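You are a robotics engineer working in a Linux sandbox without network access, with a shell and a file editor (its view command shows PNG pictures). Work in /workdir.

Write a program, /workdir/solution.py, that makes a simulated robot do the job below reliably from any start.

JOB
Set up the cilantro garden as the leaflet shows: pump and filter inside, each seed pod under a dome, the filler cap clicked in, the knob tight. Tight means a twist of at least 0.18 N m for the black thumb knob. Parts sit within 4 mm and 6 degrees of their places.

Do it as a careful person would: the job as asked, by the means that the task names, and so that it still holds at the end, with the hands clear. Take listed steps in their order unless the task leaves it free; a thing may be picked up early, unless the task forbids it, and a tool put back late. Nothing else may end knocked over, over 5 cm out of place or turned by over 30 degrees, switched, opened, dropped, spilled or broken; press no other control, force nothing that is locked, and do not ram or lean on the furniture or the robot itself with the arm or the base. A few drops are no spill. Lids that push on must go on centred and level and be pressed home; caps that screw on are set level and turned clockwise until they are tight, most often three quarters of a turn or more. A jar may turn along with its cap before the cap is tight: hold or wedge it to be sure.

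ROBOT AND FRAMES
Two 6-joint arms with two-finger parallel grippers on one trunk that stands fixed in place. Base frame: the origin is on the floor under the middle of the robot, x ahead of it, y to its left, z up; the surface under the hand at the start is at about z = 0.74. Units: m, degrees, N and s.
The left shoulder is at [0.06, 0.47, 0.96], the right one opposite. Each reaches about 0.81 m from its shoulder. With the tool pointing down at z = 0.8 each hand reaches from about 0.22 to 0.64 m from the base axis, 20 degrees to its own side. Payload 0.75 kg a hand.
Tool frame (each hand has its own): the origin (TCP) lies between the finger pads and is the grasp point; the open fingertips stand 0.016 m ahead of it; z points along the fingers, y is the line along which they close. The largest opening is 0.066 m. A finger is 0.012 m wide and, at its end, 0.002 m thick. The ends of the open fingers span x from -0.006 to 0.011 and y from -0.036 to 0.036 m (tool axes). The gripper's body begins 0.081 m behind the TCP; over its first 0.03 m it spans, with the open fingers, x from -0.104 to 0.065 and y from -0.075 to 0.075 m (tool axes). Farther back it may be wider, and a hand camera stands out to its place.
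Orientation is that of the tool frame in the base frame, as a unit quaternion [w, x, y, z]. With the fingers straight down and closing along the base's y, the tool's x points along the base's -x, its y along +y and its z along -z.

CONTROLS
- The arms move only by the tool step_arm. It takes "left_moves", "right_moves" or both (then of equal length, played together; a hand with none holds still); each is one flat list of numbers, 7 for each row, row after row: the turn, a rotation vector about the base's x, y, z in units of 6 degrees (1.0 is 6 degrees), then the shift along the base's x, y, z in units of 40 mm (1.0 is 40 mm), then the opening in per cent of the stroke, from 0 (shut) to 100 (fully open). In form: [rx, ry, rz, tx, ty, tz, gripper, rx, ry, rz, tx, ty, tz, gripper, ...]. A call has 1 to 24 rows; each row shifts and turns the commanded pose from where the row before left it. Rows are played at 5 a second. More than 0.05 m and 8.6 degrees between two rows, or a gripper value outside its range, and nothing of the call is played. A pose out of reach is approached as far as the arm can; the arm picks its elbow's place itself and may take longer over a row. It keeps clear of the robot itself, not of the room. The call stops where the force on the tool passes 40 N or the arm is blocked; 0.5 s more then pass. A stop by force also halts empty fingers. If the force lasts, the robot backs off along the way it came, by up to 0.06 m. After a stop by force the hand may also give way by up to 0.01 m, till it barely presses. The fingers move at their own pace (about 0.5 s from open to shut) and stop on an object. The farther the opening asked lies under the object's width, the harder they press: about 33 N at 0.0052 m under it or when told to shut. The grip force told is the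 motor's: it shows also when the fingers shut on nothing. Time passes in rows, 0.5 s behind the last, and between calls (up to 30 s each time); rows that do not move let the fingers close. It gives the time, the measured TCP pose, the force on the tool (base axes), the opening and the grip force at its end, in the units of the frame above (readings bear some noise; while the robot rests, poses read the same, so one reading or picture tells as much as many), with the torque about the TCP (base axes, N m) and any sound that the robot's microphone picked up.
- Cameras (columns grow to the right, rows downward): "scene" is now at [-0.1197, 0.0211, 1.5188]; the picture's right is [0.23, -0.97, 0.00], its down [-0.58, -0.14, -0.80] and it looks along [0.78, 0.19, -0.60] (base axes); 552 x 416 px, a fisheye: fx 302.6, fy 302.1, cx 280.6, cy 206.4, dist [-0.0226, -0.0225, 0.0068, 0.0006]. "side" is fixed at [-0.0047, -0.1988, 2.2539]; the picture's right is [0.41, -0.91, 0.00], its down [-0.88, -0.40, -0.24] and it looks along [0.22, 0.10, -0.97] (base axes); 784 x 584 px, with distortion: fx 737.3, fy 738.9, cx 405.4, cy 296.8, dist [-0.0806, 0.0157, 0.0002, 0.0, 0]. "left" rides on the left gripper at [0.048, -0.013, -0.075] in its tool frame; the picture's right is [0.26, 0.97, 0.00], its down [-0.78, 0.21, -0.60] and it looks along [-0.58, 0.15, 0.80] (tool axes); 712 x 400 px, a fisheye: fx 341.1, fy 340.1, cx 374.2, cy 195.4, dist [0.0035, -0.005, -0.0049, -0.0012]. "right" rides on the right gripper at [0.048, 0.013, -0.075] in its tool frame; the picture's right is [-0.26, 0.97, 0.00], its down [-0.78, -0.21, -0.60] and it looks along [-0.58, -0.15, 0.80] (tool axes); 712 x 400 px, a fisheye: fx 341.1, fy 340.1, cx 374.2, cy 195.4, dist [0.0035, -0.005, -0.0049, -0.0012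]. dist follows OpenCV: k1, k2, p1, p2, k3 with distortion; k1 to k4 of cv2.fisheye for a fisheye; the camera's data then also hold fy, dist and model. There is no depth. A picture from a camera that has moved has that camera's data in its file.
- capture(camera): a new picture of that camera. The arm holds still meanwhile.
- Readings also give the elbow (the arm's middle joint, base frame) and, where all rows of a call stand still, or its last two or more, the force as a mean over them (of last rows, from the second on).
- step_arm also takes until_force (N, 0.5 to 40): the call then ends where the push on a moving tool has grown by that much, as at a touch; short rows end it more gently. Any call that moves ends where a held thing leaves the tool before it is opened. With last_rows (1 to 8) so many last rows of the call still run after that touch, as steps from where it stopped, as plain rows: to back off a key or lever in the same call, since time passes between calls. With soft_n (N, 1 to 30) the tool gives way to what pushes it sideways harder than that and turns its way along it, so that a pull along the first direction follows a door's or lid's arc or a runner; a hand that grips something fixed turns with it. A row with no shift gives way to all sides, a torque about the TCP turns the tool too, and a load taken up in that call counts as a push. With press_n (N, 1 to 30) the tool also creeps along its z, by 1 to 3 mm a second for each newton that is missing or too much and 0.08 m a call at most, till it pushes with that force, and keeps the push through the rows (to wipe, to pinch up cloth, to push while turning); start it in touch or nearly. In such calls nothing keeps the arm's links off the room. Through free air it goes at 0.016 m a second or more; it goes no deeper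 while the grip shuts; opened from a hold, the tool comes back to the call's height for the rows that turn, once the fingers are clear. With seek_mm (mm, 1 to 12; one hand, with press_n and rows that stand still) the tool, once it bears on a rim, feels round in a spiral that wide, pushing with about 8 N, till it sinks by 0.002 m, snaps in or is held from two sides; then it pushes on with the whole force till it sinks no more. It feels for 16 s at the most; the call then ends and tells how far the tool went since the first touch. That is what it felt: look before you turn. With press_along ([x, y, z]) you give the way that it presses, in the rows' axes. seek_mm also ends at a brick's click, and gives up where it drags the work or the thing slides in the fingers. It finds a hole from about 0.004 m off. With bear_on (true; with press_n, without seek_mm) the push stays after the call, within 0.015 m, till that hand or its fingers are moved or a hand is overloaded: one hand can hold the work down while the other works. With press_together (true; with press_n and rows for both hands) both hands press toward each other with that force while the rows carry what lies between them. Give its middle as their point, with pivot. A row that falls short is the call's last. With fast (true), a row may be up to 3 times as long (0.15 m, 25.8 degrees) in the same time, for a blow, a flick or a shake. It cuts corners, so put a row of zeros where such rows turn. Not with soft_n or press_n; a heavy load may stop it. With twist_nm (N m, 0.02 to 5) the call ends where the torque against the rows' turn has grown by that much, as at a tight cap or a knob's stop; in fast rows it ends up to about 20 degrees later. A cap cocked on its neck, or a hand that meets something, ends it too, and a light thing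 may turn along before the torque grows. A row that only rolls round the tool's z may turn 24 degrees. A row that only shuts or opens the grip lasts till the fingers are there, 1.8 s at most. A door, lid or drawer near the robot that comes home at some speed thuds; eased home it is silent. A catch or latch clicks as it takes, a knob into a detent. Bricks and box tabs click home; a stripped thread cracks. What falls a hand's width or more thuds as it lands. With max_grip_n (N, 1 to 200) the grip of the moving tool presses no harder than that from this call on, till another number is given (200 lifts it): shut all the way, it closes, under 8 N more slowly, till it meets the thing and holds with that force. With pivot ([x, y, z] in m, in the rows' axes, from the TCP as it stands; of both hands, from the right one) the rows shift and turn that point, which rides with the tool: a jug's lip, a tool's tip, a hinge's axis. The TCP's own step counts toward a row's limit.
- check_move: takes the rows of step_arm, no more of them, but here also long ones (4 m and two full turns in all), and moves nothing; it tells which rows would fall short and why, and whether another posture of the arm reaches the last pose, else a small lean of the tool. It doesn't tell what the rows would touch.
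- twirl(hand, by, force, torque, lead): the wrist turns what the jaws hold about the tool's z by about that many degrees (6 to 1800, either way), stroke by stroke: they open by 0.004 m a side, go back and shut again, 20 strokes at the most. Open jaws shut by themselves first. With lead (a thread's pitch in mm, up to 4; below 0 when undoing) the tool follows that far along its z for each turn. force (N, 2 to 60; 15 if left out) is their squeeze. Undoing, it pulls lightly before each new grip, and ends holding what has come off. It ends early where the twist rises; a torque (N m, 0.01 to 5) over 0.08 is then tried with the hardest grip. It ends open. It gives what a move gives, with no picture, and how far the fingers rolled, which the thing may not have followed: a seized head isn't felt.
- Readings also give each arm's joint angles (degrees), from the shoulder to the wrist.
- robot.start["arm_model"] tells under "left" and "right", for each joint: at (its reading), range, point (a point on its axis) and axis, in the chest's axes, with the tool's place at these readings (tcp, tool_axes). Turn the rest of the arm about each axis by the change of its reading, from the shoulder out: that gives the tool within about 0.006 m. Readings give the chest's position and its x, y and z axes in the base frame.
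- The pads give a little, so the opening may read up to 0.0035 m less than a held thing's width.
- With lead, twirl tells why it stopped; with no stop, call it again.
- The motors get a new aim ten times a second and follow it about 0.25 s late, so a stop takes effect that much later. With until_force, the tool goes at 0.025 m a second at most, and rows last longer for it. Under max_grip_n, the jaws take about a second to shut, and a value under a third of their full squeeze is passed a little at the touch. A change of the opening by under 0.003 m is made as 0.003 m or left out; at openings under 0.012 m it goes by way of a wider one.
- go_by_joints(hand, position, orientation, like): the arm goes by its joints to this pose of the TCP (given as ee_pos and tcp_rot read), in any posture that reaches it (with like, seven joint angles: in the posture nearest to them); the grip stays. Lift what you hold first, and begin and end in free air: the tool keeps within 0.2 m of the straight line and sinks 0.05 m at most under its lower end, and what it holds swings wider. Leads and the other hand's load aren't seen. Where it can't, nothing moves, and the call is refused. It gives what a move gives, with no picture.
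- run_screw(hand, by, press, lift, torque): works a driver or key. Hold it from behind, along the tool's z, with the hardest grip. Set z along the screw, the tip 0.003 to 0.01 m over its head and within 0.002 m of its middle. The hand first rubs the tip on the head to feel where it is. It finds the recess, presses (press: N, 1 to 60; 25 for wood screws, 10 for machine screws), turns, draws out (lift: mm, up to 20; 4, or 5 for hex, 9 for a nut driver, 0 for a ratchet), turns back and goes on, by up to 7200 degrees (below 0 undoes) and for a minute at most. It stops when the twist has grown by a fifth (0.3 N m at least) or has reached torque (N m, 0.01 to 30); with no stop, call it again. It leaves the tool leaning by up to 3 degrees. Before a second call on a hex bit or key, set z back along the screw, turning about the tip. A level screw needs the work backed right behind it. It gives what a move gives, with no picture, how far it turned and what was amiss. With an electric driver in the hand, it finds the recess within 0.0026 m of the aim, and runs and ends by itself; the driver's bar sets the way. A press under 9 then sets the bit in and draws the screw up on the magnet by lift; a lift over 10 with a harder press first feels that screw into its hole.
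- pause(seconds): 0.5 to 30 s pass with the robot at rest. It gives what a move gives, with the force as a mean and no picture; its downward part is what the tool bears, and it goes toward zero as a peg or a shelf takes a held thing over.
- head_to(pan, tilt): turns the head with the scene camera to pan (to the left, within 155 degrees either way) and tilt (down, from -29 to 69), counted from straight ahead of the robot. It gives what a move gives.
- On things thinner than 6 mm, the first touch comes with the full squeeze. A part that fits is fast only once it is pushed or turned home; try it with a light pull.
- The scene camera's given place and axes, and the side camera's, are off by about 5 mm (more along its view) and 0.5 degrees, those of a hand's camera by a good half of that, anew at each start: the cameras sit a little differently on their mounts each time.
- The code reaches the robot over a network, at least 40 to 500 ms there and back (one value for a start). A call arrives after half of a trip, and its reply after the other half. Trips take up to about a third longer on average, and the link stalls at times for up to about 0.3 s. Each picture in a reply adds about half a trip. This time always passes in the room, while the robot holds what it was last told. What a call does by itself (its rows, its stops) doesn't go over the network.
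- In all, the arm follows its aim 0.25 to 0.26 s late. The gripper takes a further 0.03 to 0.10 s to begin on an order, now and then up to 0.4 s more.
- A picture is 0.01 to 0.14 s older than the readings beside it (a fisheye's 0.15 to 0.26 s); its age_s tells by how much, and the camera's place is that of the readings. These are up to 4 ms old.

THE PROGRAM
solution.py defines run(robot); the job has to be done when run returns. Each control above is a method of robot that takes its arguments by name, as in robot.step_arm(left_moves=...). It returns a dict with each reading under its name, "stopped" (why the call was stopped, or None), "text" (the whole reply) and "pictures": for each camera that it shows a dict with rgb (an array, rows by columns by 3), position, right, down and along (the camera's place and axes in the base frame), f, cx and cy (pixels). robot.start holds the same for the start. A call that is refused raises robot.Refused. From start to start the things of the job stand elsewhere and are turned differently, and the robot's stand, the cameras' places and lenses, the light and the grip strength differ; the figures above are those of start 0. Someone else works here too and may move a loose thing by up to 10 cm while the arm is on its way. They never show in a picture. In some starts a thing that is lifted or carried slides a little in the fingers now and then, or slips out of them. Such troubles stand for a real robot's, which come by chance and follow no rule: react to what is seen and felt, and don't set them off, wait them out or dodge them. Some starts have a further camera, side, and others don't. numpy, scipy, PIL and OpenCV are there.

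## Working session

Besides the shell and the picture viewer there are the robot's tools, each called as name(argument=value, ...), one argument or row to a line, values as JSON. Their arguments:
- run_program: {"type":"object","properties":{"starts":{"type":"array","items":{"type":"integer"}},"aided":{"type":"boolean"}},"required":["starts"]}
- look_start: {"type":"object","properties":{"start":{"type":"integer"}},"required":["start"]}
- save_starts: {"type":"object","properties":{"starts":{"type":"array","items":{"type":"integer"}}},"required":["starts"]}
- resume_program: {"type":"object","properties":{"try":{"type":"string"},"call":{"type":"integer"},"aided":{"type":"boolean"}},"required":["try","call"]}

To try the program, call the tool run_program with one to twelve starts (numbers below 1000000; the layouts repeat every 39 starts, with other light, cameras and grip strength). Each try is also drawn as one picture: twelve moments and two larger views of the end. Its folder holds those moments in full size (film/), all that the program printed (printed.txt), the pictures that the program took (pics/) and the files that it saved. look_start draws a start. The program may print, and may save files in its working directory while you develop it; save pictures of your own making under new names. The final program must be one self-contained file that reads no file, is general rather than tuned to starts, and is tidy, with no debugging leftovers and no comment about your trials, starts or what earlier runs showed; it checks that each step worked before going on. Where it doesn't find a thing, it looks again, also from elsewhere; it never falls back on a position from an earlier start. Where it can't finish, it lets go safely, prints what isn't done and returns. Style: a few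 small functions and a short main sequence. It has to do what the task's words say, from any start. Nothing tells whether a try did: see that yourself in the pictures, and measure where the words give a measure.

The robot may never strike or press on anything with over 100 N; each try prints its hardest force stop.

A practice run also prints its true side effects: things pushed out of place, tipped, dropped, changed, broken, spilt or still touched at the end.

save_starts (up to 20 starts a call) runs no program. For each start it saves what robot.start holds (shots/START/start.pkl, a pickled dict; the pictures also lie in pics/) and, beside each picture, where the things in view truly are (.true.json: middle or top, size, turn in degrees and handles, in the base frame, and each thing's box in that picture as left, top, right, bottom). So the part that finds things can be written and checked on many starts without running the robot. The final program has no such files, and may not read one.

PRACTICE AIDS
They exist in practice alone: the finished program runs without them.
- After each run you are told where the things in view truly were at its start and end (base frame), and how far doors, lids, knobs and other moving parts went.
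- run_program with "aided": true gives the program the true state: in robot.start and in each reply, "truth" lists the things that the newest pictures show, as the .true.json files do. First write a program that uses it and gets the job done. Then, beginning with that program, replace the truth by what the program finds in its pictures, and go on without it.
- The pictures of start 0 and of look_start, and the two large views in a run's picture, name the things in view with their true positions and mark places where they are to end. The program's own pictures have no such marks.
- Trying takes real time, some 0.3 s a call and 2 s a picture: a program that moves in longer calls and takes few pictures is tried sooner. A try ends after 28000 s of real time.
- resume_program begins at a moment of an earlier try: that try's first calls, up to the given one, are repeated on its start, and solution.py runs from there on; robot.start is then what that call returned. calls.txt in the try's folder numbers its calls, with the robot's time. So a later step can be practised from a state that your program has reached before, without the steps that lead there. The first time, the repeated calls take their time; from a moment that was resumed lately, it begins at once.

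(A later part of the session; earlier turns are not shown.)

View /workdir/tmp/m.png

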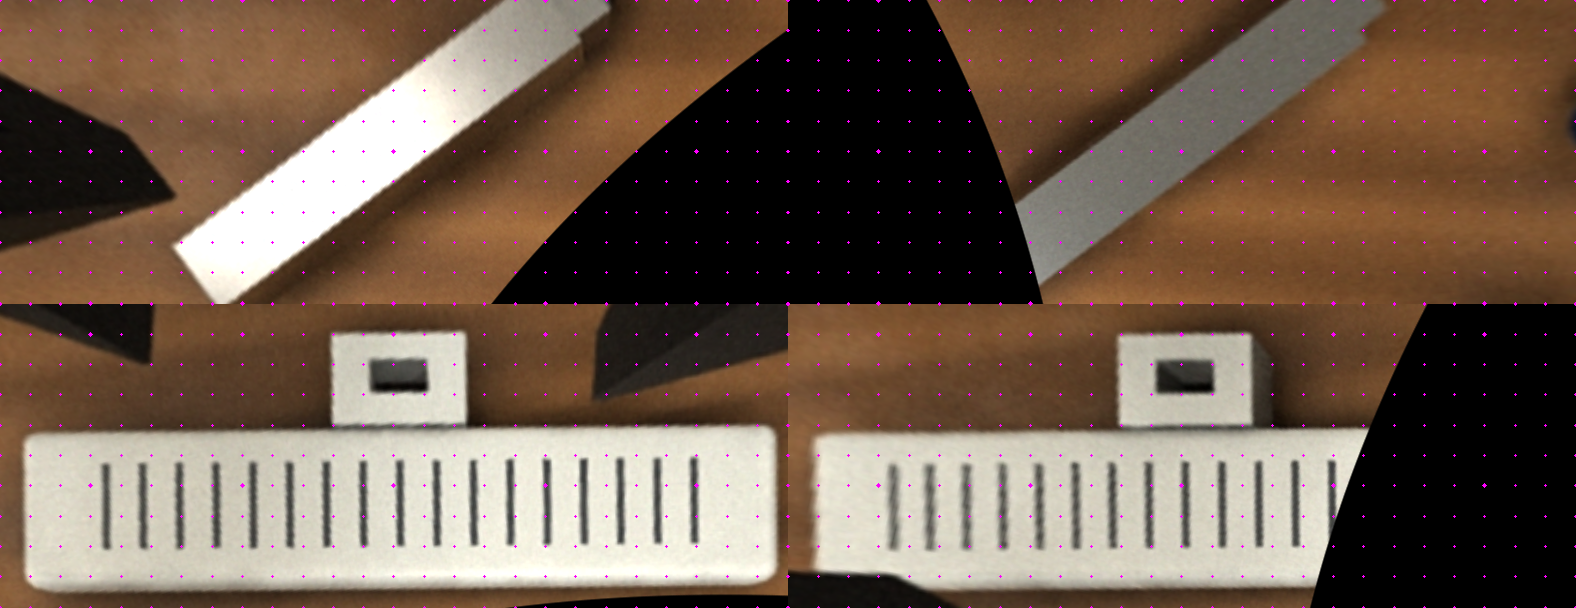

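```bash
cd /workdir; ls; ls dev dev/src runs; wc -l dev/src/*.py dev/*.py; cat dev/src/1_geometry.py
```

```text
dev
pics
runs
shots
solution.py
start0
tmp
dev:
base.py
calib.py
cam.py
crops.py
dimfit.py
dims.py
fing.py
fing2.py
harness.py
lib.py
plot.py
src
t1.py
t2.py
t3.py
t4.py
t5.py
vis.py

dev/src:
1_geometry.py
2_parts.py
3_vision.py
4_arm.py

runs:
002_start1
003_start0
004_start0
005_start0
006_start0
007_start9
008_start11
008_start9
010_start4
011_start11
012_start2
012_start47
012_start48
012_start5
012_start6
012_start7
  134 dev/src/1_geometry.py
   20 dev/src/2_parts.py
  172 dev/src/3_vision.py
  121 dev/src/4_arm.py
   58 dev/base.py
   64 dev/calib.py
   44 dev/cam.py
    4 dev/crops.py
   30 dev/dimfit.py
   29 dev/dims.py
   22 dev/fing.py
   42 dev/fing2.py
   13 dev/harness.py
   20 dev/lib.py
   20 dev/plot.py
   20 dev/t1.py
   17 dev/t2.py
   10 dev/t3.py
   16 dev/t4.py
   27 dev/t5.py
  187 dev/vis.py
 1070 total
"""Sets up the cilantro garden. Lengths are in m (shapes in mm), angles in degrees, poses are 4 x 4."""
import itertools

import cv2
import numpy as np
from numpy.linalg import inv, norm

TABLE = 0.74


# ---------------------------------------------------------------- geometry

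def pose(at=(0, 0, 0), turn=(0, 0, 0)):
    T = np.eye(4)
    T[:3, :3], T[:3, 3] = cv2.Rodrigues(np.radians(np.array(turn, float)))[0], at
    return T


def spin(axis, angles):
    """Turns about one axis, for one angle or an array of them."""
    a, (i, j) = np.radians(angles), ((1, 2), (2, 0), (0, 1))[axis]
    T = np.tile(np.eye(4), np.shape(a) + (1, 1))
    T[..., i, i] = T[..., j, j] = np.cos(a)
    T[..., j, i], T[..., i, j] = np.sin(a), -np.sin(a)
    return T


def twist(x):
    return pose(x[:3], x[3:])


def untwist(T):
    axis = np.array([T[2, 1] - T[1, 2], T[0, 2] - T[2, 0], T[1, 0] - T[0, 1]])
    return np.r_[T[:3, 3], unit(axis) * np.degrees(np.arctan2(norm(axis), np.trace(T[:3, :3]) - 1))]


def apply(T, points):
    return np.asarray(points) @ T[:3, :3].T + T[:3, 3]


def unit(v):
    return v / (norm(v, axis=-1, keepdims=True) + 1e-15)


def raised(T, height):
    return pose((0, 0, height)) @ T


def heading(T):
    return np.degrees(np.arctan2(T[..., 1, 0], T[..., 0, 0]))


def lean(T):
    return np.degrees(np.arccos(np.clip(T[..., 2, 2], -1, 1)))


def grid(*axes):
    return np.stack(np.meshgrid(*axes, indexing="ij"), -1).reshape(-1, len(axes))


def box(x, y, z0, z1, length, width, solid=True):
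    return False, solid, x, y, z0, z1, length / 2, width / 2


def cone(x, y, z0, z1, bottom, top=None, solid=True):
    return True, solid, x, y, z0, z1, bottom / 2, (top or bottom) / 2


class Shape:
    """A solid made of boxes and cones that are added or cut away in turn."""

    def __init__(self, *pieces, step=2.0, smooth=False):
        self.pieces, self.step, self.smooth = pieces, step, smooth
        points, ways = np.hstack([self.creases(*piece) for piece in pieces])
        across = np.where(np.abs(ways[:, 2:]) > 0.5, [1.0, 0, 0], [0, 0, 1.0])[:, None]
        turns = (np.arange(8)[:, None] + 0.5) * np.pi / 4
        around = across * np.cos(turns) + np.cross(ways[:, None], across) * np.sin(turns)
        inside = self.distance((points[:, None] + 0.3 * around) / 1000) < 0
        keep = (inside.sum(1) > 0) & (inside.sum(1) < (5 if smooth else 4))
        self.points, self.ways = points[keep] / 1000, ways[keep]
        self.outward = -unit((around * inside[..., None]).sum(1))[keep]
        self.low, self.high = self.points.min(0), self.points.max(0)
        self.middle = (self.low + self.high) / 2
        cells = grid(*(np.linspace(a, b, int((b - a) / 0.0018) + 2) for a, b in zip(self.low, self.high)))
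        self.skin = cells[np.abs(self.distance(cells) + 0.0006) < 0.0011]

    def creases(self, is_round, _, x, y, z0, z1, a, b):
        """Points on the edges of one piece, and the ways those edges run."""
        edges = []
        for z, r in ((z0, a), (z1, b)) if is_round else ():
            t = np.linspace(0, 2 * np.pi, int(2 * np.pi * r / self.step) + 8, endpoint=False)
            edges.append([np.c_[x + r * np.cos(t), y + r * np.sin(t), z + 0 * t], np.c_[-np.sin(t), np.cos(t), 0 * t]])
        half = np.array([a, b, (z1 - z0) / 2])
        for axis in () if is_round else range(3):
            count = max(1, int(2 * half[axis] / self.step))
            spots = np.roll(grid((2 * np.arange(count) + 1) / count - 1, (-1, 1), (-1, 1)), axis, 1)
            edges.append([[x, y, (z0 + z1) / 2] + half * spots, 0 * spots + np.eye(3)[axis]])
        return np.hstack(edges)

    def distance(self, points):
        X, Y, Z = np.moveaxis(np.asarray(points, np.float32) * 1000, -1, 0)
        out = np.full(X.shape, 1e4, np.float32)
        for is_round, solid, x, y, z0, z1, a, b in self.pieces:
            if is_round:
                d = np.sqrt((X - x) ** 2 + (Y - y) ** 2) - (a + (b - a) * np.clip((Z - z0) / (z1 - z0), 0, 1))
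            else:
                d = np.maximum(np.abs(X - x) - a, np.abs(Y - y) - b)
            d = np.maximum(d, np.maximum(z0 - Z, Z - z1) - 0.001)
            out = np.minimum(out, d) if solid else np.maximum(out, -d)
        return out / 1000

    def blocks(self, points, ways):
        steps = np.geomspace(0.0008, min(0.16, norm(self.high - self.low)), 56)[:, None]
        return (self.distance(points[:, None] + ways[:, None] * steps) < -1e-4).any(1)

    def outline(self, eye):
        """The edges and the cones' flanks that an eye sees: points, and the ways they run."""
        edges = [[self.points, self.ways, self.outward]]
        for is_round, solid, x, y, z0, z1, a, b in self.pieces:
            e = eye * 1000 - [x, y, z0]
            cos = (a + (b - a) / (z1 - z0) * e[2]) / np.hypot(e[0], e[1])
            for sign in (-1, 1) if is_round and solid and abs(cos) < 1 else ():
                t = np.arctan2(e[1], e[0]) + sign * np.arccos(cos)
                out, count = np.array([np.cos(t), np.sin(t), 0]), max(1, int((z1 - z0) / self.step))
                flank = (b - a) * out + [0, 0, z1 - z0]
                spots = ([x, y, z0] + a * out + flank * (np.arange(count)[:, None] + 0.5) / count) / 1000
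                edges.append([spots, 0 * spots + unit(flank), 0 * spots + out])
        points, ways, outward = np.hstack(edges)
        hidden = self.blocks(points + outward * 1e-4, unit(eye - points))
        if self.smooth:
            hidden |= self.blocks(points + outward * 1e-4, unit(points - eye))
        return points[~hidden], ways[~hidden]
```

```bash
cd /workdir; cat dev/src/2_parts.py dev/src/3_vision.py
```

```text
# ---------------------------------------------------------------- the parts

def tank(): return Shape(box(0, 0, 0, 68, 304, 119.6), box(0, 0, 62, 68, 293, 108.8, False), box(0, 0, 13, 62, 281, 108.8, False),
             box(0, 43, 13, 80, 38, 23), box(0, 44.1, 15, 80, 27, 14.7, False), box(0, -15, 13, 24, 76, 42),
             box(-12, -15, 13, 24, 45, 35, False), box(24, -15, 13, 24, 21, 35, False), step=4)
def deck(L=291,W=107,t=7.7,hx=12,hy=48,hcy=-7.5,hz=29.3,nx=40,ny=30,a=60,b=116,hole=34.6,cy=8,gx=-88,gy=-35,gd=16.5,fx=88,fy=-35,fd=21.6):
    return Shape(box(0,0,0,t,L,W),box(0,hcy,t,hz,hx,hy),box(0,ny+20,0,t,nx,40,False),*(cone(x,cy,0,t,hole,solid=False) for x in(-b,-a,a,b)),cone(gx,gy,0,t,gd,solid=False),cone(fx,fy,0,t,fd,solid=False),step=3)
def basket(d0=25,d1=33.4,z=35,h=43.8,D=41,inner=27.8): return Shape(cone(0,0,0,z,d0,d1),cone(0,0,z,h,D),cone(0,0,4,h,20,inner,False))
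def pod(d0=20.6,d1=26.5,h=46.5): return Shape(cone(0,0,0,h,d0,d1))
def dome(D=49,D1=48,D2=44,D3=34,D4=16,h=38): return Shape(cone(0,0,0,20,D,D1),cone(0,0,20,29,D1,D2),cone(0,0,29,35,D2,D3),cone(0,0,35,h,D3,D4),smooth=True)
def pump(L=44,W=34,z=33,h=43.5,d=9,x=0): return Shape(box(0,0,0,z,L,W),cone(x,0,z,h,d))
def filter_(L=20,W=34,h=37.3): return Shape(box(0,0,0,h,L,W))
def cap(d=20,z=8,D=27,h=18): return Shape(cone(0,0,0,z,d),cone(0,0,z,h,D))
def gauge(d=13,z=45,D=21,h=58): return Shape(cone(0,0,0,z,d),cone(0,0,z,h,D))
def knob(d=24,z=4,D=28,h=16): return Shape(cone(0,0,0,z,d),cone(0,0,z,h,D))
def post(W=26,t=14,L=180,tw=16,tt=10,tl=14,d=6,sl=12): return Shape(box(0,0,0,L,W,t),box(0,0,L,L+tl,tw,tt),cone(0,0,L+tl,L+tl+sl,d),step=3)
def lamp(L=230,W=45,h=14,cy=-35,cw=36,cd=13,cz=14,hx=17,hy=11): return Shape(box(0,cy,0,h,L,W),box(0,(cd+cy)/2,0,cz,cw,cd-cy),box(0,0,0,cz,hx,hy,False),step=3)
def block(L=40,W=40,h=22,d=15): return Shape(box(0,0,0,h,L,W),cone(0,0,3,h,d,solid=False))


# ---------------------------------------------------------------- pictures

class View:
    """One fisheye picture, the pose of its camera and the mask of what is not covered."""

    def __init__(self, picture):
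        self.lens, self.rgb = picture, picture["rgb"]
        self.pose = np.eye(4)
        self.pose[:3] = np.c_[picture["right"], picture["down"], picture["along"], picture["position"]]
        self.pose = twist(untwist(self.pose))
        self.height, self.width = self.rgb.shape[:2]
        self.soft = cv2.GaussianBlur(self.rgb.astype(np.float32), (0, 0), 0.9)
        vivid = self.soft - 0.4 * self.soft.mean(2, keepdims=True)
        self.slopes = [cv2.Sobel(vivid, cv2.CV_32F, *way, scale=1 / 8) for way in ((1, 0), (0, 1))]
        self.grain = float(np.median(norm(self.slopes[0][::3, ::3], axis=2)))
        self.free = np.zeros((self.height, self.width), np.uint8)
        cv2.circle(self.free, (int(picture["cx"]), int(picture["cy"])), int(1.04 * picture["f"]), 1, -1)
        self.free[:3] = self.free[-3:] = self.free[:, :3] = self.free[:, -3:] = 0
        self.edge_maps = None

    def warp(self, angle):
        return np.polyval([*self.lens["dist"][::-1], 1], np.minimum(angle ** 2, 1.7))

    def project(self, points):
        x, y, z = np.moveaxis(apply(inv(self.pose), points), -1, 0)
        radius = np.hypot(x, y) + 1e-12
        angle = np.arctan2(radius, z)
        scale, lens = angle * self.warp(angle) / radius, self.lens
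        return np.stack([lens["cx"] + lens["f"] * x * scale, lens["cy"] + lens["fy"] * y * scale], -1)

    def ground(self, pixels, z):
        """Where the rays of these pixels meet the height z."""
        flat = (np.asarray(pixels, float) - [self.lens["cx"], self.lens["cy"]]) / [self.lens["f"], self.lens["fy"]]
        angle = radius = norm(flat, axis=-1, keepdims=True)
        for _ in range(6):
            angle = radius / self.warp(angle)
        rays = np.concatenate([unit(flat) * np.sin(angle), np.cos(angle)], -1) @ self.pose[:3, :3].T
        return self.pose[:3, 3] + rays * (z - self.pose[2, 3]) / np.minimum(rays[..., 2:], -0.01)

    def sample(self, image, pixels):
        flat = np.asarray(pixels, np.float32).reshape(-1, 2)
        rows = np.resize(flat, (len(flat) // 512 + 1, 512, 2))
        values = cv2.remap(image, rows, None, cv2.INTER_LINEAR).reshape(-1, *image.shape[2:])
        return values[:len(flat)].reshape(np.shape(pixels)[:-1] + image.shape[2:])

    def cover(self, corners):
        """Masks out the convex body with these corners."""
        share = np.linspace(0, 1, 7 if len(corners) < 20 else 1)[:, None, None, None]
        points = corners if len(share) == 1 else corners[:, None] * share + corners * (1 - share)
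        hull = cv2.convexHull(np.clip(self.project(points.reshape(-1, 3)), -2000, 2000).astype(np.int32))
        cv2.fillConvexPoly(self.free, hull, 0)
        cv2.polylines(self.free, [hull], True, 0, 7)

    def contrast(self, gx, gy, a, b):
        """How plainly (0 to 1) an edge with the normal (a, b) shows in these slopes."""
        across, along = gx * a + gy * b, gy * a - gx * b
        g = np.sqrt(np.einsum("...i,...i", across, across)) - np.sqrt(np.einsum("...i,...i", along, along))
        return np.maximum(g, 0) / (np.abs(g) + 4 * self.grain)

    def normals(self, points, ways):
        pixels = self.project(points)
        way = unit(self.project(points + ways * 1e-4) - pixels)
        return pixels, np.c_[-way[:, 1], way[:, 0]]

    def rates(self, points, frame):
        """The shift in pixels of the points for each unit of a twist in this frame."""
        axes = frame[:3, :3].T
        moves = np.concatenate([axes + 0 * points[:, None],
                                np.cross(np.radians(axes), (points - frame[:3, 3])[:, None]) * 1000], 1)
        shifts = self.project(points[:, None] + moves * 1e-5) - self.project(points)[:, None]
        return np.swapaxes(shifts, 1, 2) * ([1e5] * 3 + [1e2] * 3)

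    def nearest_edges(self, pixels, normals, reach):
        """How far along each normal the picture has an edge, and how plain that is."""
        steps = np.arange(-reach - 0.5, reach + 0.6, 0.5)
        line = pixels[:, None] + normals[:, None] * steps[:, None]
        g = self.contrast(*(self.sample(s, line) for s in self.slopes), *normals.T[..., None, None])
        peaks = g[:, 1:-1] * (g[:, 1:-1] >= g[:, :-2]) * (g[:, 1:-1] > g[:, 2:])
        i, k = np.arange(len(g)), np.argmax(peaks * np.exp(-(steps[1:-1] / reach) ** 2), 1)
        a, b, c = g[i, k], g[i, k + 1], g[i, k + 2]
        offsets = steps[k + 1] + 0.25 * np.clip((a - c) / (a - 2 * b + c - 1e-6), -1, 1)
        return offsets, np.clip(2 * peaks[i, k] - 0.4, 0, 1)

    def search(self, points, ways, frame, span, fine=2.0):
        """The twist within span that lays these edges best on the picture's."""
        if self.edge_maps is None:
            turns = np.arange(8, dtype=np.float32) * np.pi / 8
            self.edge_maps = np.array([np.where(self.free, cv2.GaussianBlur(self.contrast(
                *self.slopes, np.cos(t), np.sin(t)), (0, 0), 0.8), 0.15) for t in turns], np.float32)
        some = np.linspace(0, len(points) - 1, min(200, len(points))).astype(int)
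        (pixels, normals), rates = self.normals(points[some], ways[some]), self.rates(points[some], frame)
        counts = np.ceil(np.array(span) * np.sqrt((rates ** 2).sum(1).mean(0)) / fine).astype(int)
        twists = grid(*(np.linspace(-a, a, 2 * n + 1) for a, n in zip(span, counts)))
        kinds, scores = np.round(np.arctan2(normals[:, 1], normals[:, 0]) * 8 / np.pi).astype(int) % 8, []
        for batch in np.array_split(twists, len(twists) // 2000 + 1):
            u, v = (np.clip(batch @ rates[:, k].T + pixels[:, k] + 0.5, 0, size - 1).astype(int)
                    for k, size in enumerate((self.width, self.height)))
            scores.append(self.edge_maps[kinds, v, u].mean(1))
        return twists[np.argmax(np.concatenate(scores))]

    def edges(self, shape, T, hidden=None):
        """The edges of a shape at T that should show, in the base frame."""
        points, ways = shape.outline(apply(inv(T), self.pose[:3, 3]))
        points, ways = apply(T, points), ways @ T[:3, :3].T
        shown = self.sample(self.free, self.project(points)) > 0
        if hidden:
            shown[shown] = ~hidden(points[shown], self.pose[:3, 3])
        return points[shown], ways[shown]

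    def fit(self, shape, T, doubt, span=None, hidden=None, frame=None, reaches=(4, 3, 2, 2, 1.5)):
        """Moves a shape onto its edges in the picture, by a twist in frame that stays near doubt.

        Gives the pose, the share of its edges that were found and the information matrix."""
        frame = pose(T[:3, 3]) if frame is None else frame
        prior, x = (np.array(doubt) + 1e-7) ** -2, np.zeros(6)
        for k, reach in enumerate(((None,) if span else ()) + reaches):
            move = frame @ twist(x) @ inv(frame)
            if k in (0, 1 if span else 0, 3):
                points, ways = self.edges(shape, move @ T, hidden)
                points, ways = apply(inv(move), points), ways @ move[:3, :3]
            if len(points) < 12:
                return T, 0.0, np.zeros((6, 6))
            if reach is None:
                x = self.search(points, ways, frame, span)
                continue
            pixels, normals = self.normals(apply(move, points), ways @ move[:3, :3].T)
            offsets, plain = self.nearest_edges(pixels, normals, reach)
            J, step = np.einsum("ni,nij->nj", normals, self.rates(apply(move, points), frame @ pose(x[:3]))), np.zeros(6)
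            for _ in range(4):
                weighted = J.T * plain / (4 + ((offsets - J @ step) * 6 / reach) ** 2)
                step = np.linalg.solve(weighted @ J + np.diag(prior), weighted @ offsets - prior * x)
            x = x + step
        return frame @ twist(x) @ inv(frame) @ T, np.mean(plain * (np.abs(offsets - J @ step) < 1)), weighted @ J


FINGER_EDGE = np.array([[14.8, 17.8, -19], [8.4, 0.15, 16.5], [-1.7, -0.15, 15.5], [-16.3, 4.1, -25.1]]) / 1000
FINGER = np.array([[8.4, 0, 16.5], [-1.7, 0, 15.5], [8.4, 2, 16.5], [-1.7, 2, 15.5],
                   [20, 33, -48], [20, 5, -38], [-25, 6.5, -50], [-25, 30, -50]]) / 1000
KNUCKLE = np.array([[x, y, z] for y in (6, 33) for x, z in (
    (19, -39), (27, -42), (31, -47), (30, -55), (20, -60), (24, -80), (-25, -80), (-25, -50))]) / 1000


def both_fingers(points, gap):
    return [(points + [0, gap / 2, 0]) * [1, sign, 1] for sign in (-1, 1)]


class FingerEdges:
    def __init__(self, gap):
        corners = np.array(both_fingers(FINGER_EDGE, gap))
        sides = np.diff(corners, axis=1)[:, :, None]
        self.points = (corners[:, :-1, None] + sides * np.linspace(0.1, 0.9, 16)[:, None]).reshape(-1, 3)
        self.ways = np.repeat(unit(sides), 16, 2).reshape(-1, 3)

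    def outline(self, _):
        return self.points, self.ways


def nominal_mount(side):
    s = SIGN[side]
    return twist(untwist(np.array([[0.2563 * s, -0.7756, -0.5769, 0.0483], [0.9666, 0.2059 * s, 0.1526 * s, -0.0128 * s],
                                   [0, -0.5967, 0.8025, -0.0745], [0, 0, 0, 1]])))


def true_mount(picture, side, gap):
    """The hand camera's pose in the frame of the fingers, from where they show in its picture."""
    view = View(picture)
    view.pose = nominal_mount(side)
    fingers, _, _ = view.fit(FingerEdges(gap), np.eye(4), [0.004] * 3 + [0.3] * 3, [0.009] * 3 + [0] * 3,
                             frame=pose(view.pose[:3, 3]), reaches=(3, 2, 2, 1.5))
    return inv(fingers) @ view.pose
```

```bash
cd /workdir; cat dev/src/4_arm.py dev/harness.py dev/lib.py dev/calib.py dev/dimfit.py
```

```text
# ---------------------------------------------------------------- arms

SIGN = {"left": 1, "right": -1}
UPPER_ARM, FOREARM, WRIST = np.array([0.0595, 0, 0.3]), 0.3, 0.2
LOWEST = np.array([-130, -95, 14, -110, 12, -168])
HIGHEST = np.array([130, 66, 165, 110, 120, 168])
FRICTION = np.array([0.22, 0.65, 0.3, 0.08, 0.08, 0.2])
DOUBT = np.array([0.8] * 3 + [2.0] * 3 + [0.001] * 3 + [0.3] * 3 + [0.002] * 3)
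OPEN = 0.066


def shoulder(side):
    return np.array([0.06, 0.47 * SIGN[side], 0.96])


def forward(side, q):
    waist = spin(2, q[..., 0])
    forearm = waist @ spin(1, q[..., 1] + q[..., 2])
    T = forearm @ spin(2, q[..., 3]) @ spin(1, q[..., 4]) @ spin(2, q[..., 5])
    elbow = shoulder(side) + (waist @ spin(1, q[..., 1]))[..., :3, :3] @ UPPER_ARM
    T[..., :3, 3] = elbow + forearm[..., :3, 2] * FOREARM + T[..., :3, 2] * WRIST
    return T


def backward(side, T):
    x, y, z = np.moveaxis(T[..., :3, 3] - T[..., :3, 2] * WRIST - shoulder(side), -1, 0)
    upper, offset = norm(UPPER_ARM), np.arctan2(UPPER_ARM[0], UPPER_ARM[2])
    bend = np.arccos(np.clip((x * x + y * y + z * z - upper ** 2 - FOREARM ** 2) / (2 * upper * FOREARM), -1, 1))
    slope = np.arctan2(np.hypot(x, y), z) - np.arctan2(FOREARM * np.sin(bend), upper + FOREARM * np.cos(bend))
    q = np.degrees([np.arctan2(y, x), slope - offset, bend + offset])
    W = spin(1, -q[1] - q[2]) @ spin(2, -q[0]) @ T
    wrist = np.degrees([np.arctan2(W[..., 1, 2], W[..., 0, 2]), np.radians(lean(W)),
                        np.arctan2(W[..., 2, 1], -W[..., 2, 0])])
    return np.moveaxis(np.concatenate([q, wrist]), 0, -1)


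def down(at, yaw=0, pitch=0):
    """The tool pointing down at a place, its fingers swung out by pitch toward the direction yaw."""
    return pose(at) @ spin(2, yaw) @ spin(1, 180 - np.asarray(pitch))


class Arm:
    """One arm, with the errors of its readings: six joint offsets, a tool offset and a base offset."""

    def __init__(self, robot, side):
        self.robot, self.side = robot, side
        self.errors, self.lead = np.zeros(15), np.zeros(6)
        self.opening = 100.0
        self.note(robot.start)

    def note(self, reply):
        w, *axis = reply[self.side + "_tcp_rot"]
        turn = unit(np.array(axis)) * 2 * np.degrees(np.arctan2(norm(axis), w))
        self.q = backward(self.side, pose(reply[self.side + "_ee_pos"], turn))
        self.gap, self.reply = reply[self.side + "_finger_gap"], reply
        self.force = np.array(reply.get(self.side + "_mean force") or reply[self.side + "_force"])
        return reply

    def hand(self, q=None, errors=None):
        """Where the tool truly is at these joint readings."""
        q, e = self.q if q is None else q, self.errors if errors is None else errors
        return pose(e[12:]) @ forward(self.side, q + e[:6]) @ twist(e[6:12])

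    def joints(self, T):
        e = self.errors
        return backward(self.side, pose(-e[12:]) @ T @ inv(twist(e[6:12]))) - e[:6]

    def play(self, path, **options):
        """Plays joint places as rows. A joint's aim leads it by its friction, so that it arrives."""
        last, aim, rows = self.q, forward(self.side, self.q + self.lead), []
        for q in path:
            moved = np.abs(q - last) > np.where((q - last) * self.lead > 0, 0, 0.03 + FRICTION / 5)
            self.lead, last = np.where(moved, np.sign(q - last) * FRICTION, self.lead), np.where(moved, q, last)
            new = forward(self.side, last + self.lead)
            rows.append([*untwist(new @ inv(aim))[3:] / 6, *(new - aim)[:3, 3] / 0.04, self.opening])
            aim = new
        return self.send(rows, **options)

    def send(self, rows, **options):
        for k in range(0, len(rows), 24):
            moves = {self.side + "_moves": [float(x) for x in np.ravel(rows[k:k + 24])]}
            if self.note(self.robot.step_arm(**moves, **options))["stopped"]:
                break
        return self.reply["stopped"]

    def follow(self, way, pace=0.04, **options):
        """Plays the joint places way(0) to way(1) in rows of at most pace, easing off at the end."""
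        q = np.array([way(t) for t in np.linspace(0, 1, 41)])
        T = forward(self.side, q)
        steps = [max(norm((b - a)[:3, 3]) / pace, norm(untwist(inv(a) @ b)[3:]) / 7) for a, b in zip(T, T[1:])]
        length = np.r_[0, np.cumsum(steps)]
        count = int(length[-1]) + 1
        marks = length[-1] * np.arange(1, count + 1) / count
        if length[-1] * pace > 0.02:
            marks = np.r_[marks[:-1], length[-1] - 0.2 * length[-1] / count, length[-1]]
        return self.play([way(t) for t in np.interp(marks, length, np.linspace(0, 1, 41))], **options)

    def line(self, T, pace=0.025, **options):
        start = self.hand()
        x = untwist(inv(start) @ T)
        return self.follow(lambda t: self.joints(start @ twist(x * t)), pace, **options)

    def swing(self, T):
        """Goes to a pose by the joints, no lower than the lower end."""
        start, end = self.q, self.joints(T)
        z0, z1 = self.hand()[2, 3], T[2, 3]

        def way(t):
            U = self.hand(start + (end - start) * t)
            return self.joints(raised(U, max(0, z0 + (z1 - z0) * t - U[2, 3])))
        return self.follow(way)

    def settle(self, T, within=0.0004, tries=5):
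        for _ in range(tries):
            now = self.hand()
            miss = (T - now)[:3, 3] * [1, 1, 0.3]
            if norm(miss) < within and norm(untwist(inv(now) @ T)[3:]) < within * 1200:
                break
            self.play([self.joints(T)])




# ---- development harness
import contextlib, pickle, traceback, time
np.set_printoptions(precision=4, suppress=True, linewidth=170)
LOG = []
def run(robot):
    f = open('log.txt', 'w', buffering=1); t0 = time.time(); c0 = time.process_time()
    with contextlib.redirect_stdout(f):
        try: main(robot)
        except Exception: print(traceback.format_exc())
        print('real time %.0f cpu %.0f' % (time.time() - t0, time.process_time() - c0))
    f.close(); pickle.dump(LOG, open('log.pkl', 'wb'))
import glob,pickle,sys,time
exec(''.join(open(f).read() for f in sorted(glob.glob('/workdir/dev/src/[1-4]_*.py'))))
from plot import grid as sheet, panel
np.set_printoptions(precision=4, suppress=True, linewidth=170)
def bright(im,g=.75,top=230): return np.clip(255*(im/top)**g,0,255).astype(np.uint8)
def draw(view,items,scale=2,crop=None,hidden=None):
    im=cv2.resize(bright(view.rgb),None,fx=scale,fy=scale,interpolation=cv2.INTER_CUBIC);pts=[]
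    for k,(shape,T) in enumerate(items):
        P,D=view.edges(shape,T,hidden);uv=(view.project(P)+.5)*scale-.5;pts.append(uv)
        for u in uv: cv2.circle(im,tuple(np.round(u*16).astype(int)),12,[(255,0,255),(0,255,255),(255,255,0),(0,255,0)][k%4],-1,cv2.LINE_AA,4)
    if crop:
        c=np.vstack(pts);c=(c.min(0)+c.max(0))/2 if len(c) else np.array([356,200])*scale
        im=cv2.getRectSubPix(im,crop,tuple(float(v) for v in np.round(c)))
    return im
def label(im,t): cv2.putText(im,str(t),(4,14),0,.45,(255,255,255),3);cv2.putText(im,str(t),(4,14),0,.45,(200,0,0),1);return im
def show(ims,n): sheet(ims,n,'/workdir/tmp/m.png')
NAMES={'garden tank':'tank','green deck':'deck','water pump':'pump','blue filter':'filter','net basket':'basket','cilantro seed pod':'pod','clear dome':'dome'}
def truths(l): return [(NAMES[t['name']],pose([*t['centre'][:2],t['foot_top_z'][0]],[0,0,t['yaw']])) for t in l['truth']]
class Fake:
    def __init__(s,start): s.start=start
from lib import *
from scipy.optimize import least_squares
import inspect
SH={'tank':tank(),'deck':deck(),'basket':basket(),'pod':pod(),'dome':dome(),'pump':pump(),'filter':filter_()}
def mkview(l,arm,M):
    v=View(l['pic']);v.l=l;v.side=l['side']
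    v.q=backward(v.side,v.pose@inv(nominal_mount(v.side)));v.arm=arm;v.M=M;v.pose=M
    for P in both_fingers(FINGER,l['gap'])+both_fingers(KNUCKLE,l['gap']): v.cover(P)
    v.pose=arm.hand(v.q)@M;return v
class A(Arm):
    def __init__(s,side): s.side=side;s.errors=np.zeros(15)
def hider(items):
    def hidden(P,eye):
        h=np.zeros(len(P),bool);d=unit(eye-P)
        t=(.83-P[:,2])/d[:,2];h|=((P+d*t[:,None])[:,0]<.183)&(eye[2]>.83)
        for s,T in items:
            c=apply(T,s.middle);r=norm(s.high-s.low)/2;al=((c-P)*d).sum(1);near=(norm(np.cross(c-P,d),axis=1)<r)&(al>-r)
            if near.any():
                Q=P[near,None]+d[near,None]*np.maximum(al[near,None]+np.linspace(-r,r,60),.002)[...,None];h[near]|=(s.distance(apply(inv(T),Q))<.001).any(1)
        return h
    return hidden
def load(run,start,use=('tank','deck','basket','pod','pump','filter'),shapes=SH):
    L=[l for l in pickle.load(open(glob.glob(f'../runs/{run}_start{start}/log.pkl')[0],'rb')) if 'pic' in l and l['side']!='scene']
    st={l['side']:l['pic'] for l in L if l['tag']=='start'} or pickle.load(open(f'../shots/{start}/start.pkl','rb'))['pictures']
    out=[]
    for side in SIGN:
        arm=A(side);M=true_mount(st[side],side,.066);V=[mkview(l,arm,M) for l in L if l['side']==side and l['tag'] not in('start','grip')]
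        for v in V:
            v.items=[(n,T) for n,T in truths(v.l)];v.hid=[hider([(shapes[m],U) for m,U in v.items if U is not T]) for n,T in v.items]
        for it in range(3):
            obs=[]
            for v in V:
                v.pose=arm.hand(v.q)@M;E=[v.edges(shapes[n],T,h) for (n,T),h in zip(v.items,v.hid) if n in use]
                P,D=np.hstack([np.array(e) for e in E])
                if len(P)<60: continue
                if it==0:
                    for sp,f in((7,3),(1.5,1.5)):
                        x=v.search(P,D,v.pose,[0,0,0,sp,sp,sp],f);v.pose=v.pose@inv(twist(x))
                v.fits=[]
                for (n,T),h in zip(v.items,v.hid):
                    if n not in use: continue
                    U,sc,H=v.fit(shapes[n],T,[.006]*3+([2]*3 if n in('tank','deck') else [.5,.5,1]),[.008,.008,0,0,0,0] if it==0 else None,h)
                    if sc>.45:
                        C=inv(H+np.diag([1e3]*3+[1e-3]*3))+np.diag(np.array([.0005]*3+[.2,.2,.4])**2);obs.append((v.q,inv(v.pose@inv(M))@U,T,np.linalg.cholesky(inv(C)).T,n))
            def res(e):
                r=[]
                for q,S,T,Lm,n in obs:
                    U=arm.hand(q,e*DOUBT)@S;r.append(Lm@np.r_[(U-T)[:3,3],untwist(U@inv(T))[3:]])
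                return np.r_[np.ravel(r),e]
            s=least_squares(res,arm.errors/DOUBT,loss='soft_l1',diff_step=None,max_nfev=8);arm.errors=s.x*DOUBT
        print(run,start,side,len(obs),'rms',np.sqrt(np.mean(res(s.x)**2)).round(2),(arm.errors*([1]*6+[1e3]*3+[1]*3+[1e3]*3)).round(1))
        for v in V:v.pose=arm.hand(v.q)@M
        out+=V
    return out
SETS=[('006',0),('007',9),('010',4),('012',2),('012',5),('012',6),('012',7),('012',47),('012',48)]
if __name__=='__main__':
    R={}
    for k in SETS[int(sys.argv[1])::2]:
        V=load(*k);pickle.dump([(v.l,v.pose,v.M,v.free) for v in V],open(f'../tmp/cal_{k[1]}.pkl','wb'))
def views(start):
    out=[]
    for l,T,M,free in pickle.load(open(f'../tmp/cal_{start}.pkl','rb')):
        v=View(l['pic']);v.l=l;v.pose=T;v.M=M;v.free=free;v.items=truths(l);out.append(v)
    return out
from calib import *
def dimfit(make,items,doubt,prior=2.,fixed=(),reaches=(3,2.5,2,1.5,1.5),**d0):
    """items: [view,T0,hidden]; per-view poses stay near T0."""
    d0={**{k:p.default for k,p in inspect.signature(make).parameters.items()},**d0}
    keys=[k for k in d0 if k not in fixed];d=dict(d0);pr=(np.array(doubt)+1e-7)**-2;out=[]
    for reach in reaches:
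        sh=make(**d);shs=[make(**{**d,k:d[k]+.02}) for k in keys];H=np.eye(len(keys))/prior**2;g=np.array([(d0[k]-d[k])/prior**2 for k in keys]);sc=[];out=[]
        for v,T0,h in items:
            fr=pose(apply(T0,sh.middle));T,s,_=v.fit(sh,T0,doubt,None,h,fr,reaches=(4,3,reach,reach))
            if s<.3:continue
            P,D=v.edges(sh,T,h);uv,n=v.normals(P,D);off,w=v.nearest_edges(uv,n,reach);sc.append(s);w=w/(4+(off*6/reach)**2);out.append((v,T,h,s))
            J=np.einsum('ni,nij->nj',n,v.rates(P,fr));K=[];x=untwist(inv(fr)@T@inv(T0)@fr)
            for s2 in shs:
                Q,E=s2.outline(apply(inv(T),v.pose[:3,3]));Q=apply(T,Q);E=E@T[:3,:3].T
                i=np.argmin((P*P).sum(1)[:,None]+(Q*Q).sum(1)-2*P@Q.T+1e-5*(1-np.abs(D@E.T)),1)
                dd=Q[i]-P;dd-=D*(dd*D).sum(1,keepdims=True);dd[norm(dd,axis=1)>.6e-4]=0
                K.append(((v.project(P+dd)-uv)*n).sum(1)/.02)
            K=np.array(K).T;A=inv(J.T@(J*w[:,None])+np.diag(pr));B=K.T@(J*w[:,None])
            H+=K.T@(K*w[:,None])-B@A@B.T;g+=K.T@(w*off)-B@A@(J.T@(w*off)-pr*x)
        for k,e in zip(keys,np.linalg.solve(H,g)):d[k]+=float(np.clip(e,-2,2))
    print(make.__name__,len(sc),np.round(np.median(sc),2),' '.join('%s=%.1f(%.2f)'%(k,d[k],e) for k,e in zip(keys,np.sqrt(np.diag(inv(H))))))
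    return make(**d),out
def known(V,name,far,most=40):
    it=[]
    for v in V:
        for n,T in v.items:
            if n==name and norm(T[:3,3]-v.pose[:3,3])<far:
                h=hider([(SH[m],U) for m,U in v.items if U is not T]);k=len(v.edges(SH[n],T,h)[0])/len(SH[n].outline(apply(inv(T),v.pose[:3,3]))[0])
                if k>(.4 if n in('tank','deck') else .9): it.append((norm(T[:3,3]-v.pose[:3,3]),[v,T,h]))
    return [i for _,i in sorted(it,key=lambda x:x[0])[:most]]
```

View /workdir/start0/pics/000_scene.png

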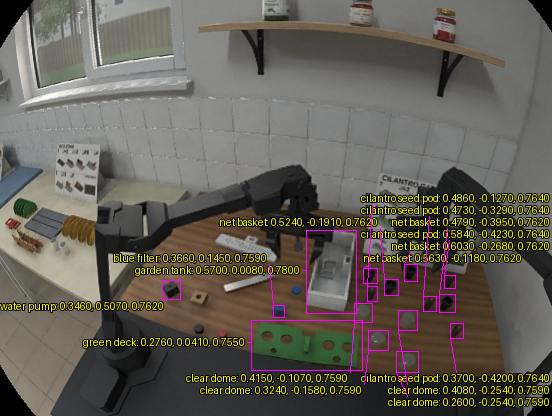

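```bash
cd /workdir; cat solution.py | tail -60; ls runs/012_start2 runs/012_start2/* | head -80; ls shots | head -60; cat dev/plot.py; cat ~/.env
```

```text
    def line(self, T, pace=0.025, **options):
        start = self.hand()
        x = untwist(inv(start) @ T)
        return self.follow(lambda t: self.joints(start @ twist(x * t)), pace, **options)

    def swing(self, T):
        """Goes to a pose by the joints, no lower than the lower end."""
        start, end = self.q, self.joints(T)
        z0, z1 = self.hand()[2, 3], T[2, 3]

        def way(t):
            U = self.hand(start + (end - start) * t)
            return self.joints(raised(U, max(0, z0 + (z1 - z0) * t - U[2, 3])))
        return self.follow(way)

    def settle(self, T, within=0.0004, tries=5):
        for _ in range(tries):
            now = self.hand()
            miss = (T - now)[:3, 3] * [1, 1, 0.3]
            if norm(miss) < within and norm(untwist(inv(now) @ T)[3:]) < within * 1200:
                break
            self.play([self.joints(T)])


def snap(a,tag):
    a.note(a.robot.pause(seconds=.5));r=a.robot.capture(camera=a.side)
    LOG.append(dict(side=a.side,pic=r['pictures'][a.side],q=a.q,gap=a.gap,tag=tag,truth=r.get('truth')))
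def main(robot):
    A={s:Arm(robot,s) for s in SIGN}
    for s in A: LOG.append(dict(side=s,pic=robot.start['pictures'][s],q=A[s].q,gap=.066,tag='start',truth=robot.start.get('truth')))
    park=lambda a:a.swing(down((.24,.46*SIGN[a.side],1.0)))
    for a in A.values(): park(a)
    print(robot.head_to(pan=0,tilt=55)['text'][-200:])
    r=robot.capture(camera='scene');LOG.append(dict(side='scene',pic=r['pictures']['scene'],truth=r.get('truth'),tag='scene'))
    for s,a in A.items():
        g=SIGN[s]
        for (x,y,z),dyaw,pitch in [((.27,.40,.97),0,-15),((.42,.40,.97),0,-10),((.42,.22,.97),0,0),((.25,.22,.97),10,-15),((.33,.05,.95),55,0),((.40,.10,.92),-10,25),((.40,.10,.95),-55,0)]:
            p=np.array([x,y*g,z]);d=p-shoulder(s);T=down(p,np.degrees(np.arctan2(d[1],d[0]))+dyaw*g,pitch)
            print(s,a.joints(T).round(0),a.swing(T),a.reply['clock'],((a.hand()-T)[:3,3]*1e3).round(1));snap(a,'survey')
            if z==.92:
              for dp in ([.002,-.001,-.02],[-.0015,.001,0]):
                T=pose(dp)@T
                for k in range(4):
                    a.play([a.joints(T)]);print('    ',((a.hand()-T)[:3,3]*1e3).round(1),(a.q-a.joints(T)).round(2))
              T=raised(T,-.012);a.line(T,.004);print('   down',((a.hand()-T)[:3,3]*1e3).round(1),(a.q-a.joints(T)).round(2))
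        park(a)
    r=robot.capture(camera='scene');LOG.append(dict(side='scene',pic=r['pictures']['scene'],truth=r.get('truth'),tag='scene'))


# ---- development harness
import contextlib, pickle, traceback, time
np.set_printoptions(precision=4, suppress=True, linewidth=170)
LOG = []
def run(robot):
    f = open('log.txt', 'w', buffering=1); t0 = time.time(); c0 = time.process_time()
    with contextlib.redirect_stdout(f):
        try: main(robot)
        except Exception: print(traceback.format_exc())
        print('real time %.0f cpu %.0f' % (time.time() - t0, time.process_time() - c0))
    f.close(); pickle.dump(LOG, open('log.pkl', 'wb'))
runs/012_start2/calls.txt
runs/012_start2/film.png
runs/012_start2/log.pkl
runs/012_start2/log.txt
runs/012_start2/printed.txt
runs/012_start2/solution.py

runs/012_start2:
calls.txt
film
film.png
log.pkl
log.txt
pics
printed.txt
solution.py

runs/012_start2/film:
00_0s.png
01_6s.png
02_12s.png
03_18s.png
04_24s.png
05_36s.png
06_42s.png
07_54s.png
08_60s.png
09_66s.png
10_75s.png
11_75s.png

runs/012_start2/pics:
000_left.json
000_left.png
000_right.json
000_right.png
000_scene.json
000_scene.png
000_side.json
000_side.png
005_scene.json
005_scene.png
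008_left.json
008_left.png
012_left.json
012_left.png
015_left.json
015_left.png
019_left.json
019_left.png
022_left.json
022_left.png
026_left.json
026_left.png
040_left.json
040_left.png
045_right.json
045_right.png
048_right.json
048_right.png
052_right.json
052_right.png
055_right.json
055_right.png
059_right.json
059_right.png
062_right.json
062_right.png
076_right.json
076_right.png
079_scene.json
079_scene.png
0
1
10
11
2
3
4
5
6
7
8
9
import numpy as np, cv2
COL=[(200,0,0),(0,150,0),(0,0,220),(200,120,0),(160,0,160),(0,150,150),(0,0,0)]
def panel(series,title='',w=640,h=260):
    im=np.full((h,w,3),255,np.uint8)
    xs=np.concatenate([np.asarray(s[0],float) for s in series]);ys=np.concatenate([np.asarray(s[1],float) for s in series])
    x0,x1,y0,y1=xs.min(),xs.max()+1e-9,ys.min(),ys.max()+1e-9
    f=lambda x,y:(int(45+(x-x0)/(x1-x0)*(w-55)),int(h-20-(y-y0)/(y1-y0)*(h-40)))
    for t in np.linspace(y0,y1,5):
        cv2.line(im,f(x0,t),f(x1,t),(225,225,225));cv2.putText(im,'%.2f'%t,(0,f(x0,t)[1]+4),0,.35,(0,0,0))
    for t in np.linspace(x0,x1,6): cv2.putText(im,'%.2f'%t,(f(t,y0)[0]-18,h-4),0,.35,(0,0,0))
    for k,s in enumerate(series):
        pts=[f(x,y) for x,y in zip(s[0],s[1])]
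        if len(s)<3: cv2.polylines(im,[np.array(pts)],False,COL[k%7],1,cv2.LINE_AA)
        for p in pts: cv2.circle(im,p,2,COL[k%7],-1)
    cv2.putText(im,title,(50,12),0,.45,(0,0,0));return im
def grid(ims,n,path):
    h=max(i.shape[0] for i in ims);w=max(i.shape[1] for i in ims)
    out=np.zeros((h*((len(ims)+n-1)//n),w*n,3),np.uint8)
    for k,i in enumerate(ims): out[k//n*h:k//n*h+i.shape[0],k%n*w:k%n*w+i.shape[1]]=i
    cv2.imwrite(path,out[...,::-1])
export OMP_NUM_THREADS=1 OPENBLAS_NUM_THREADS=1
```

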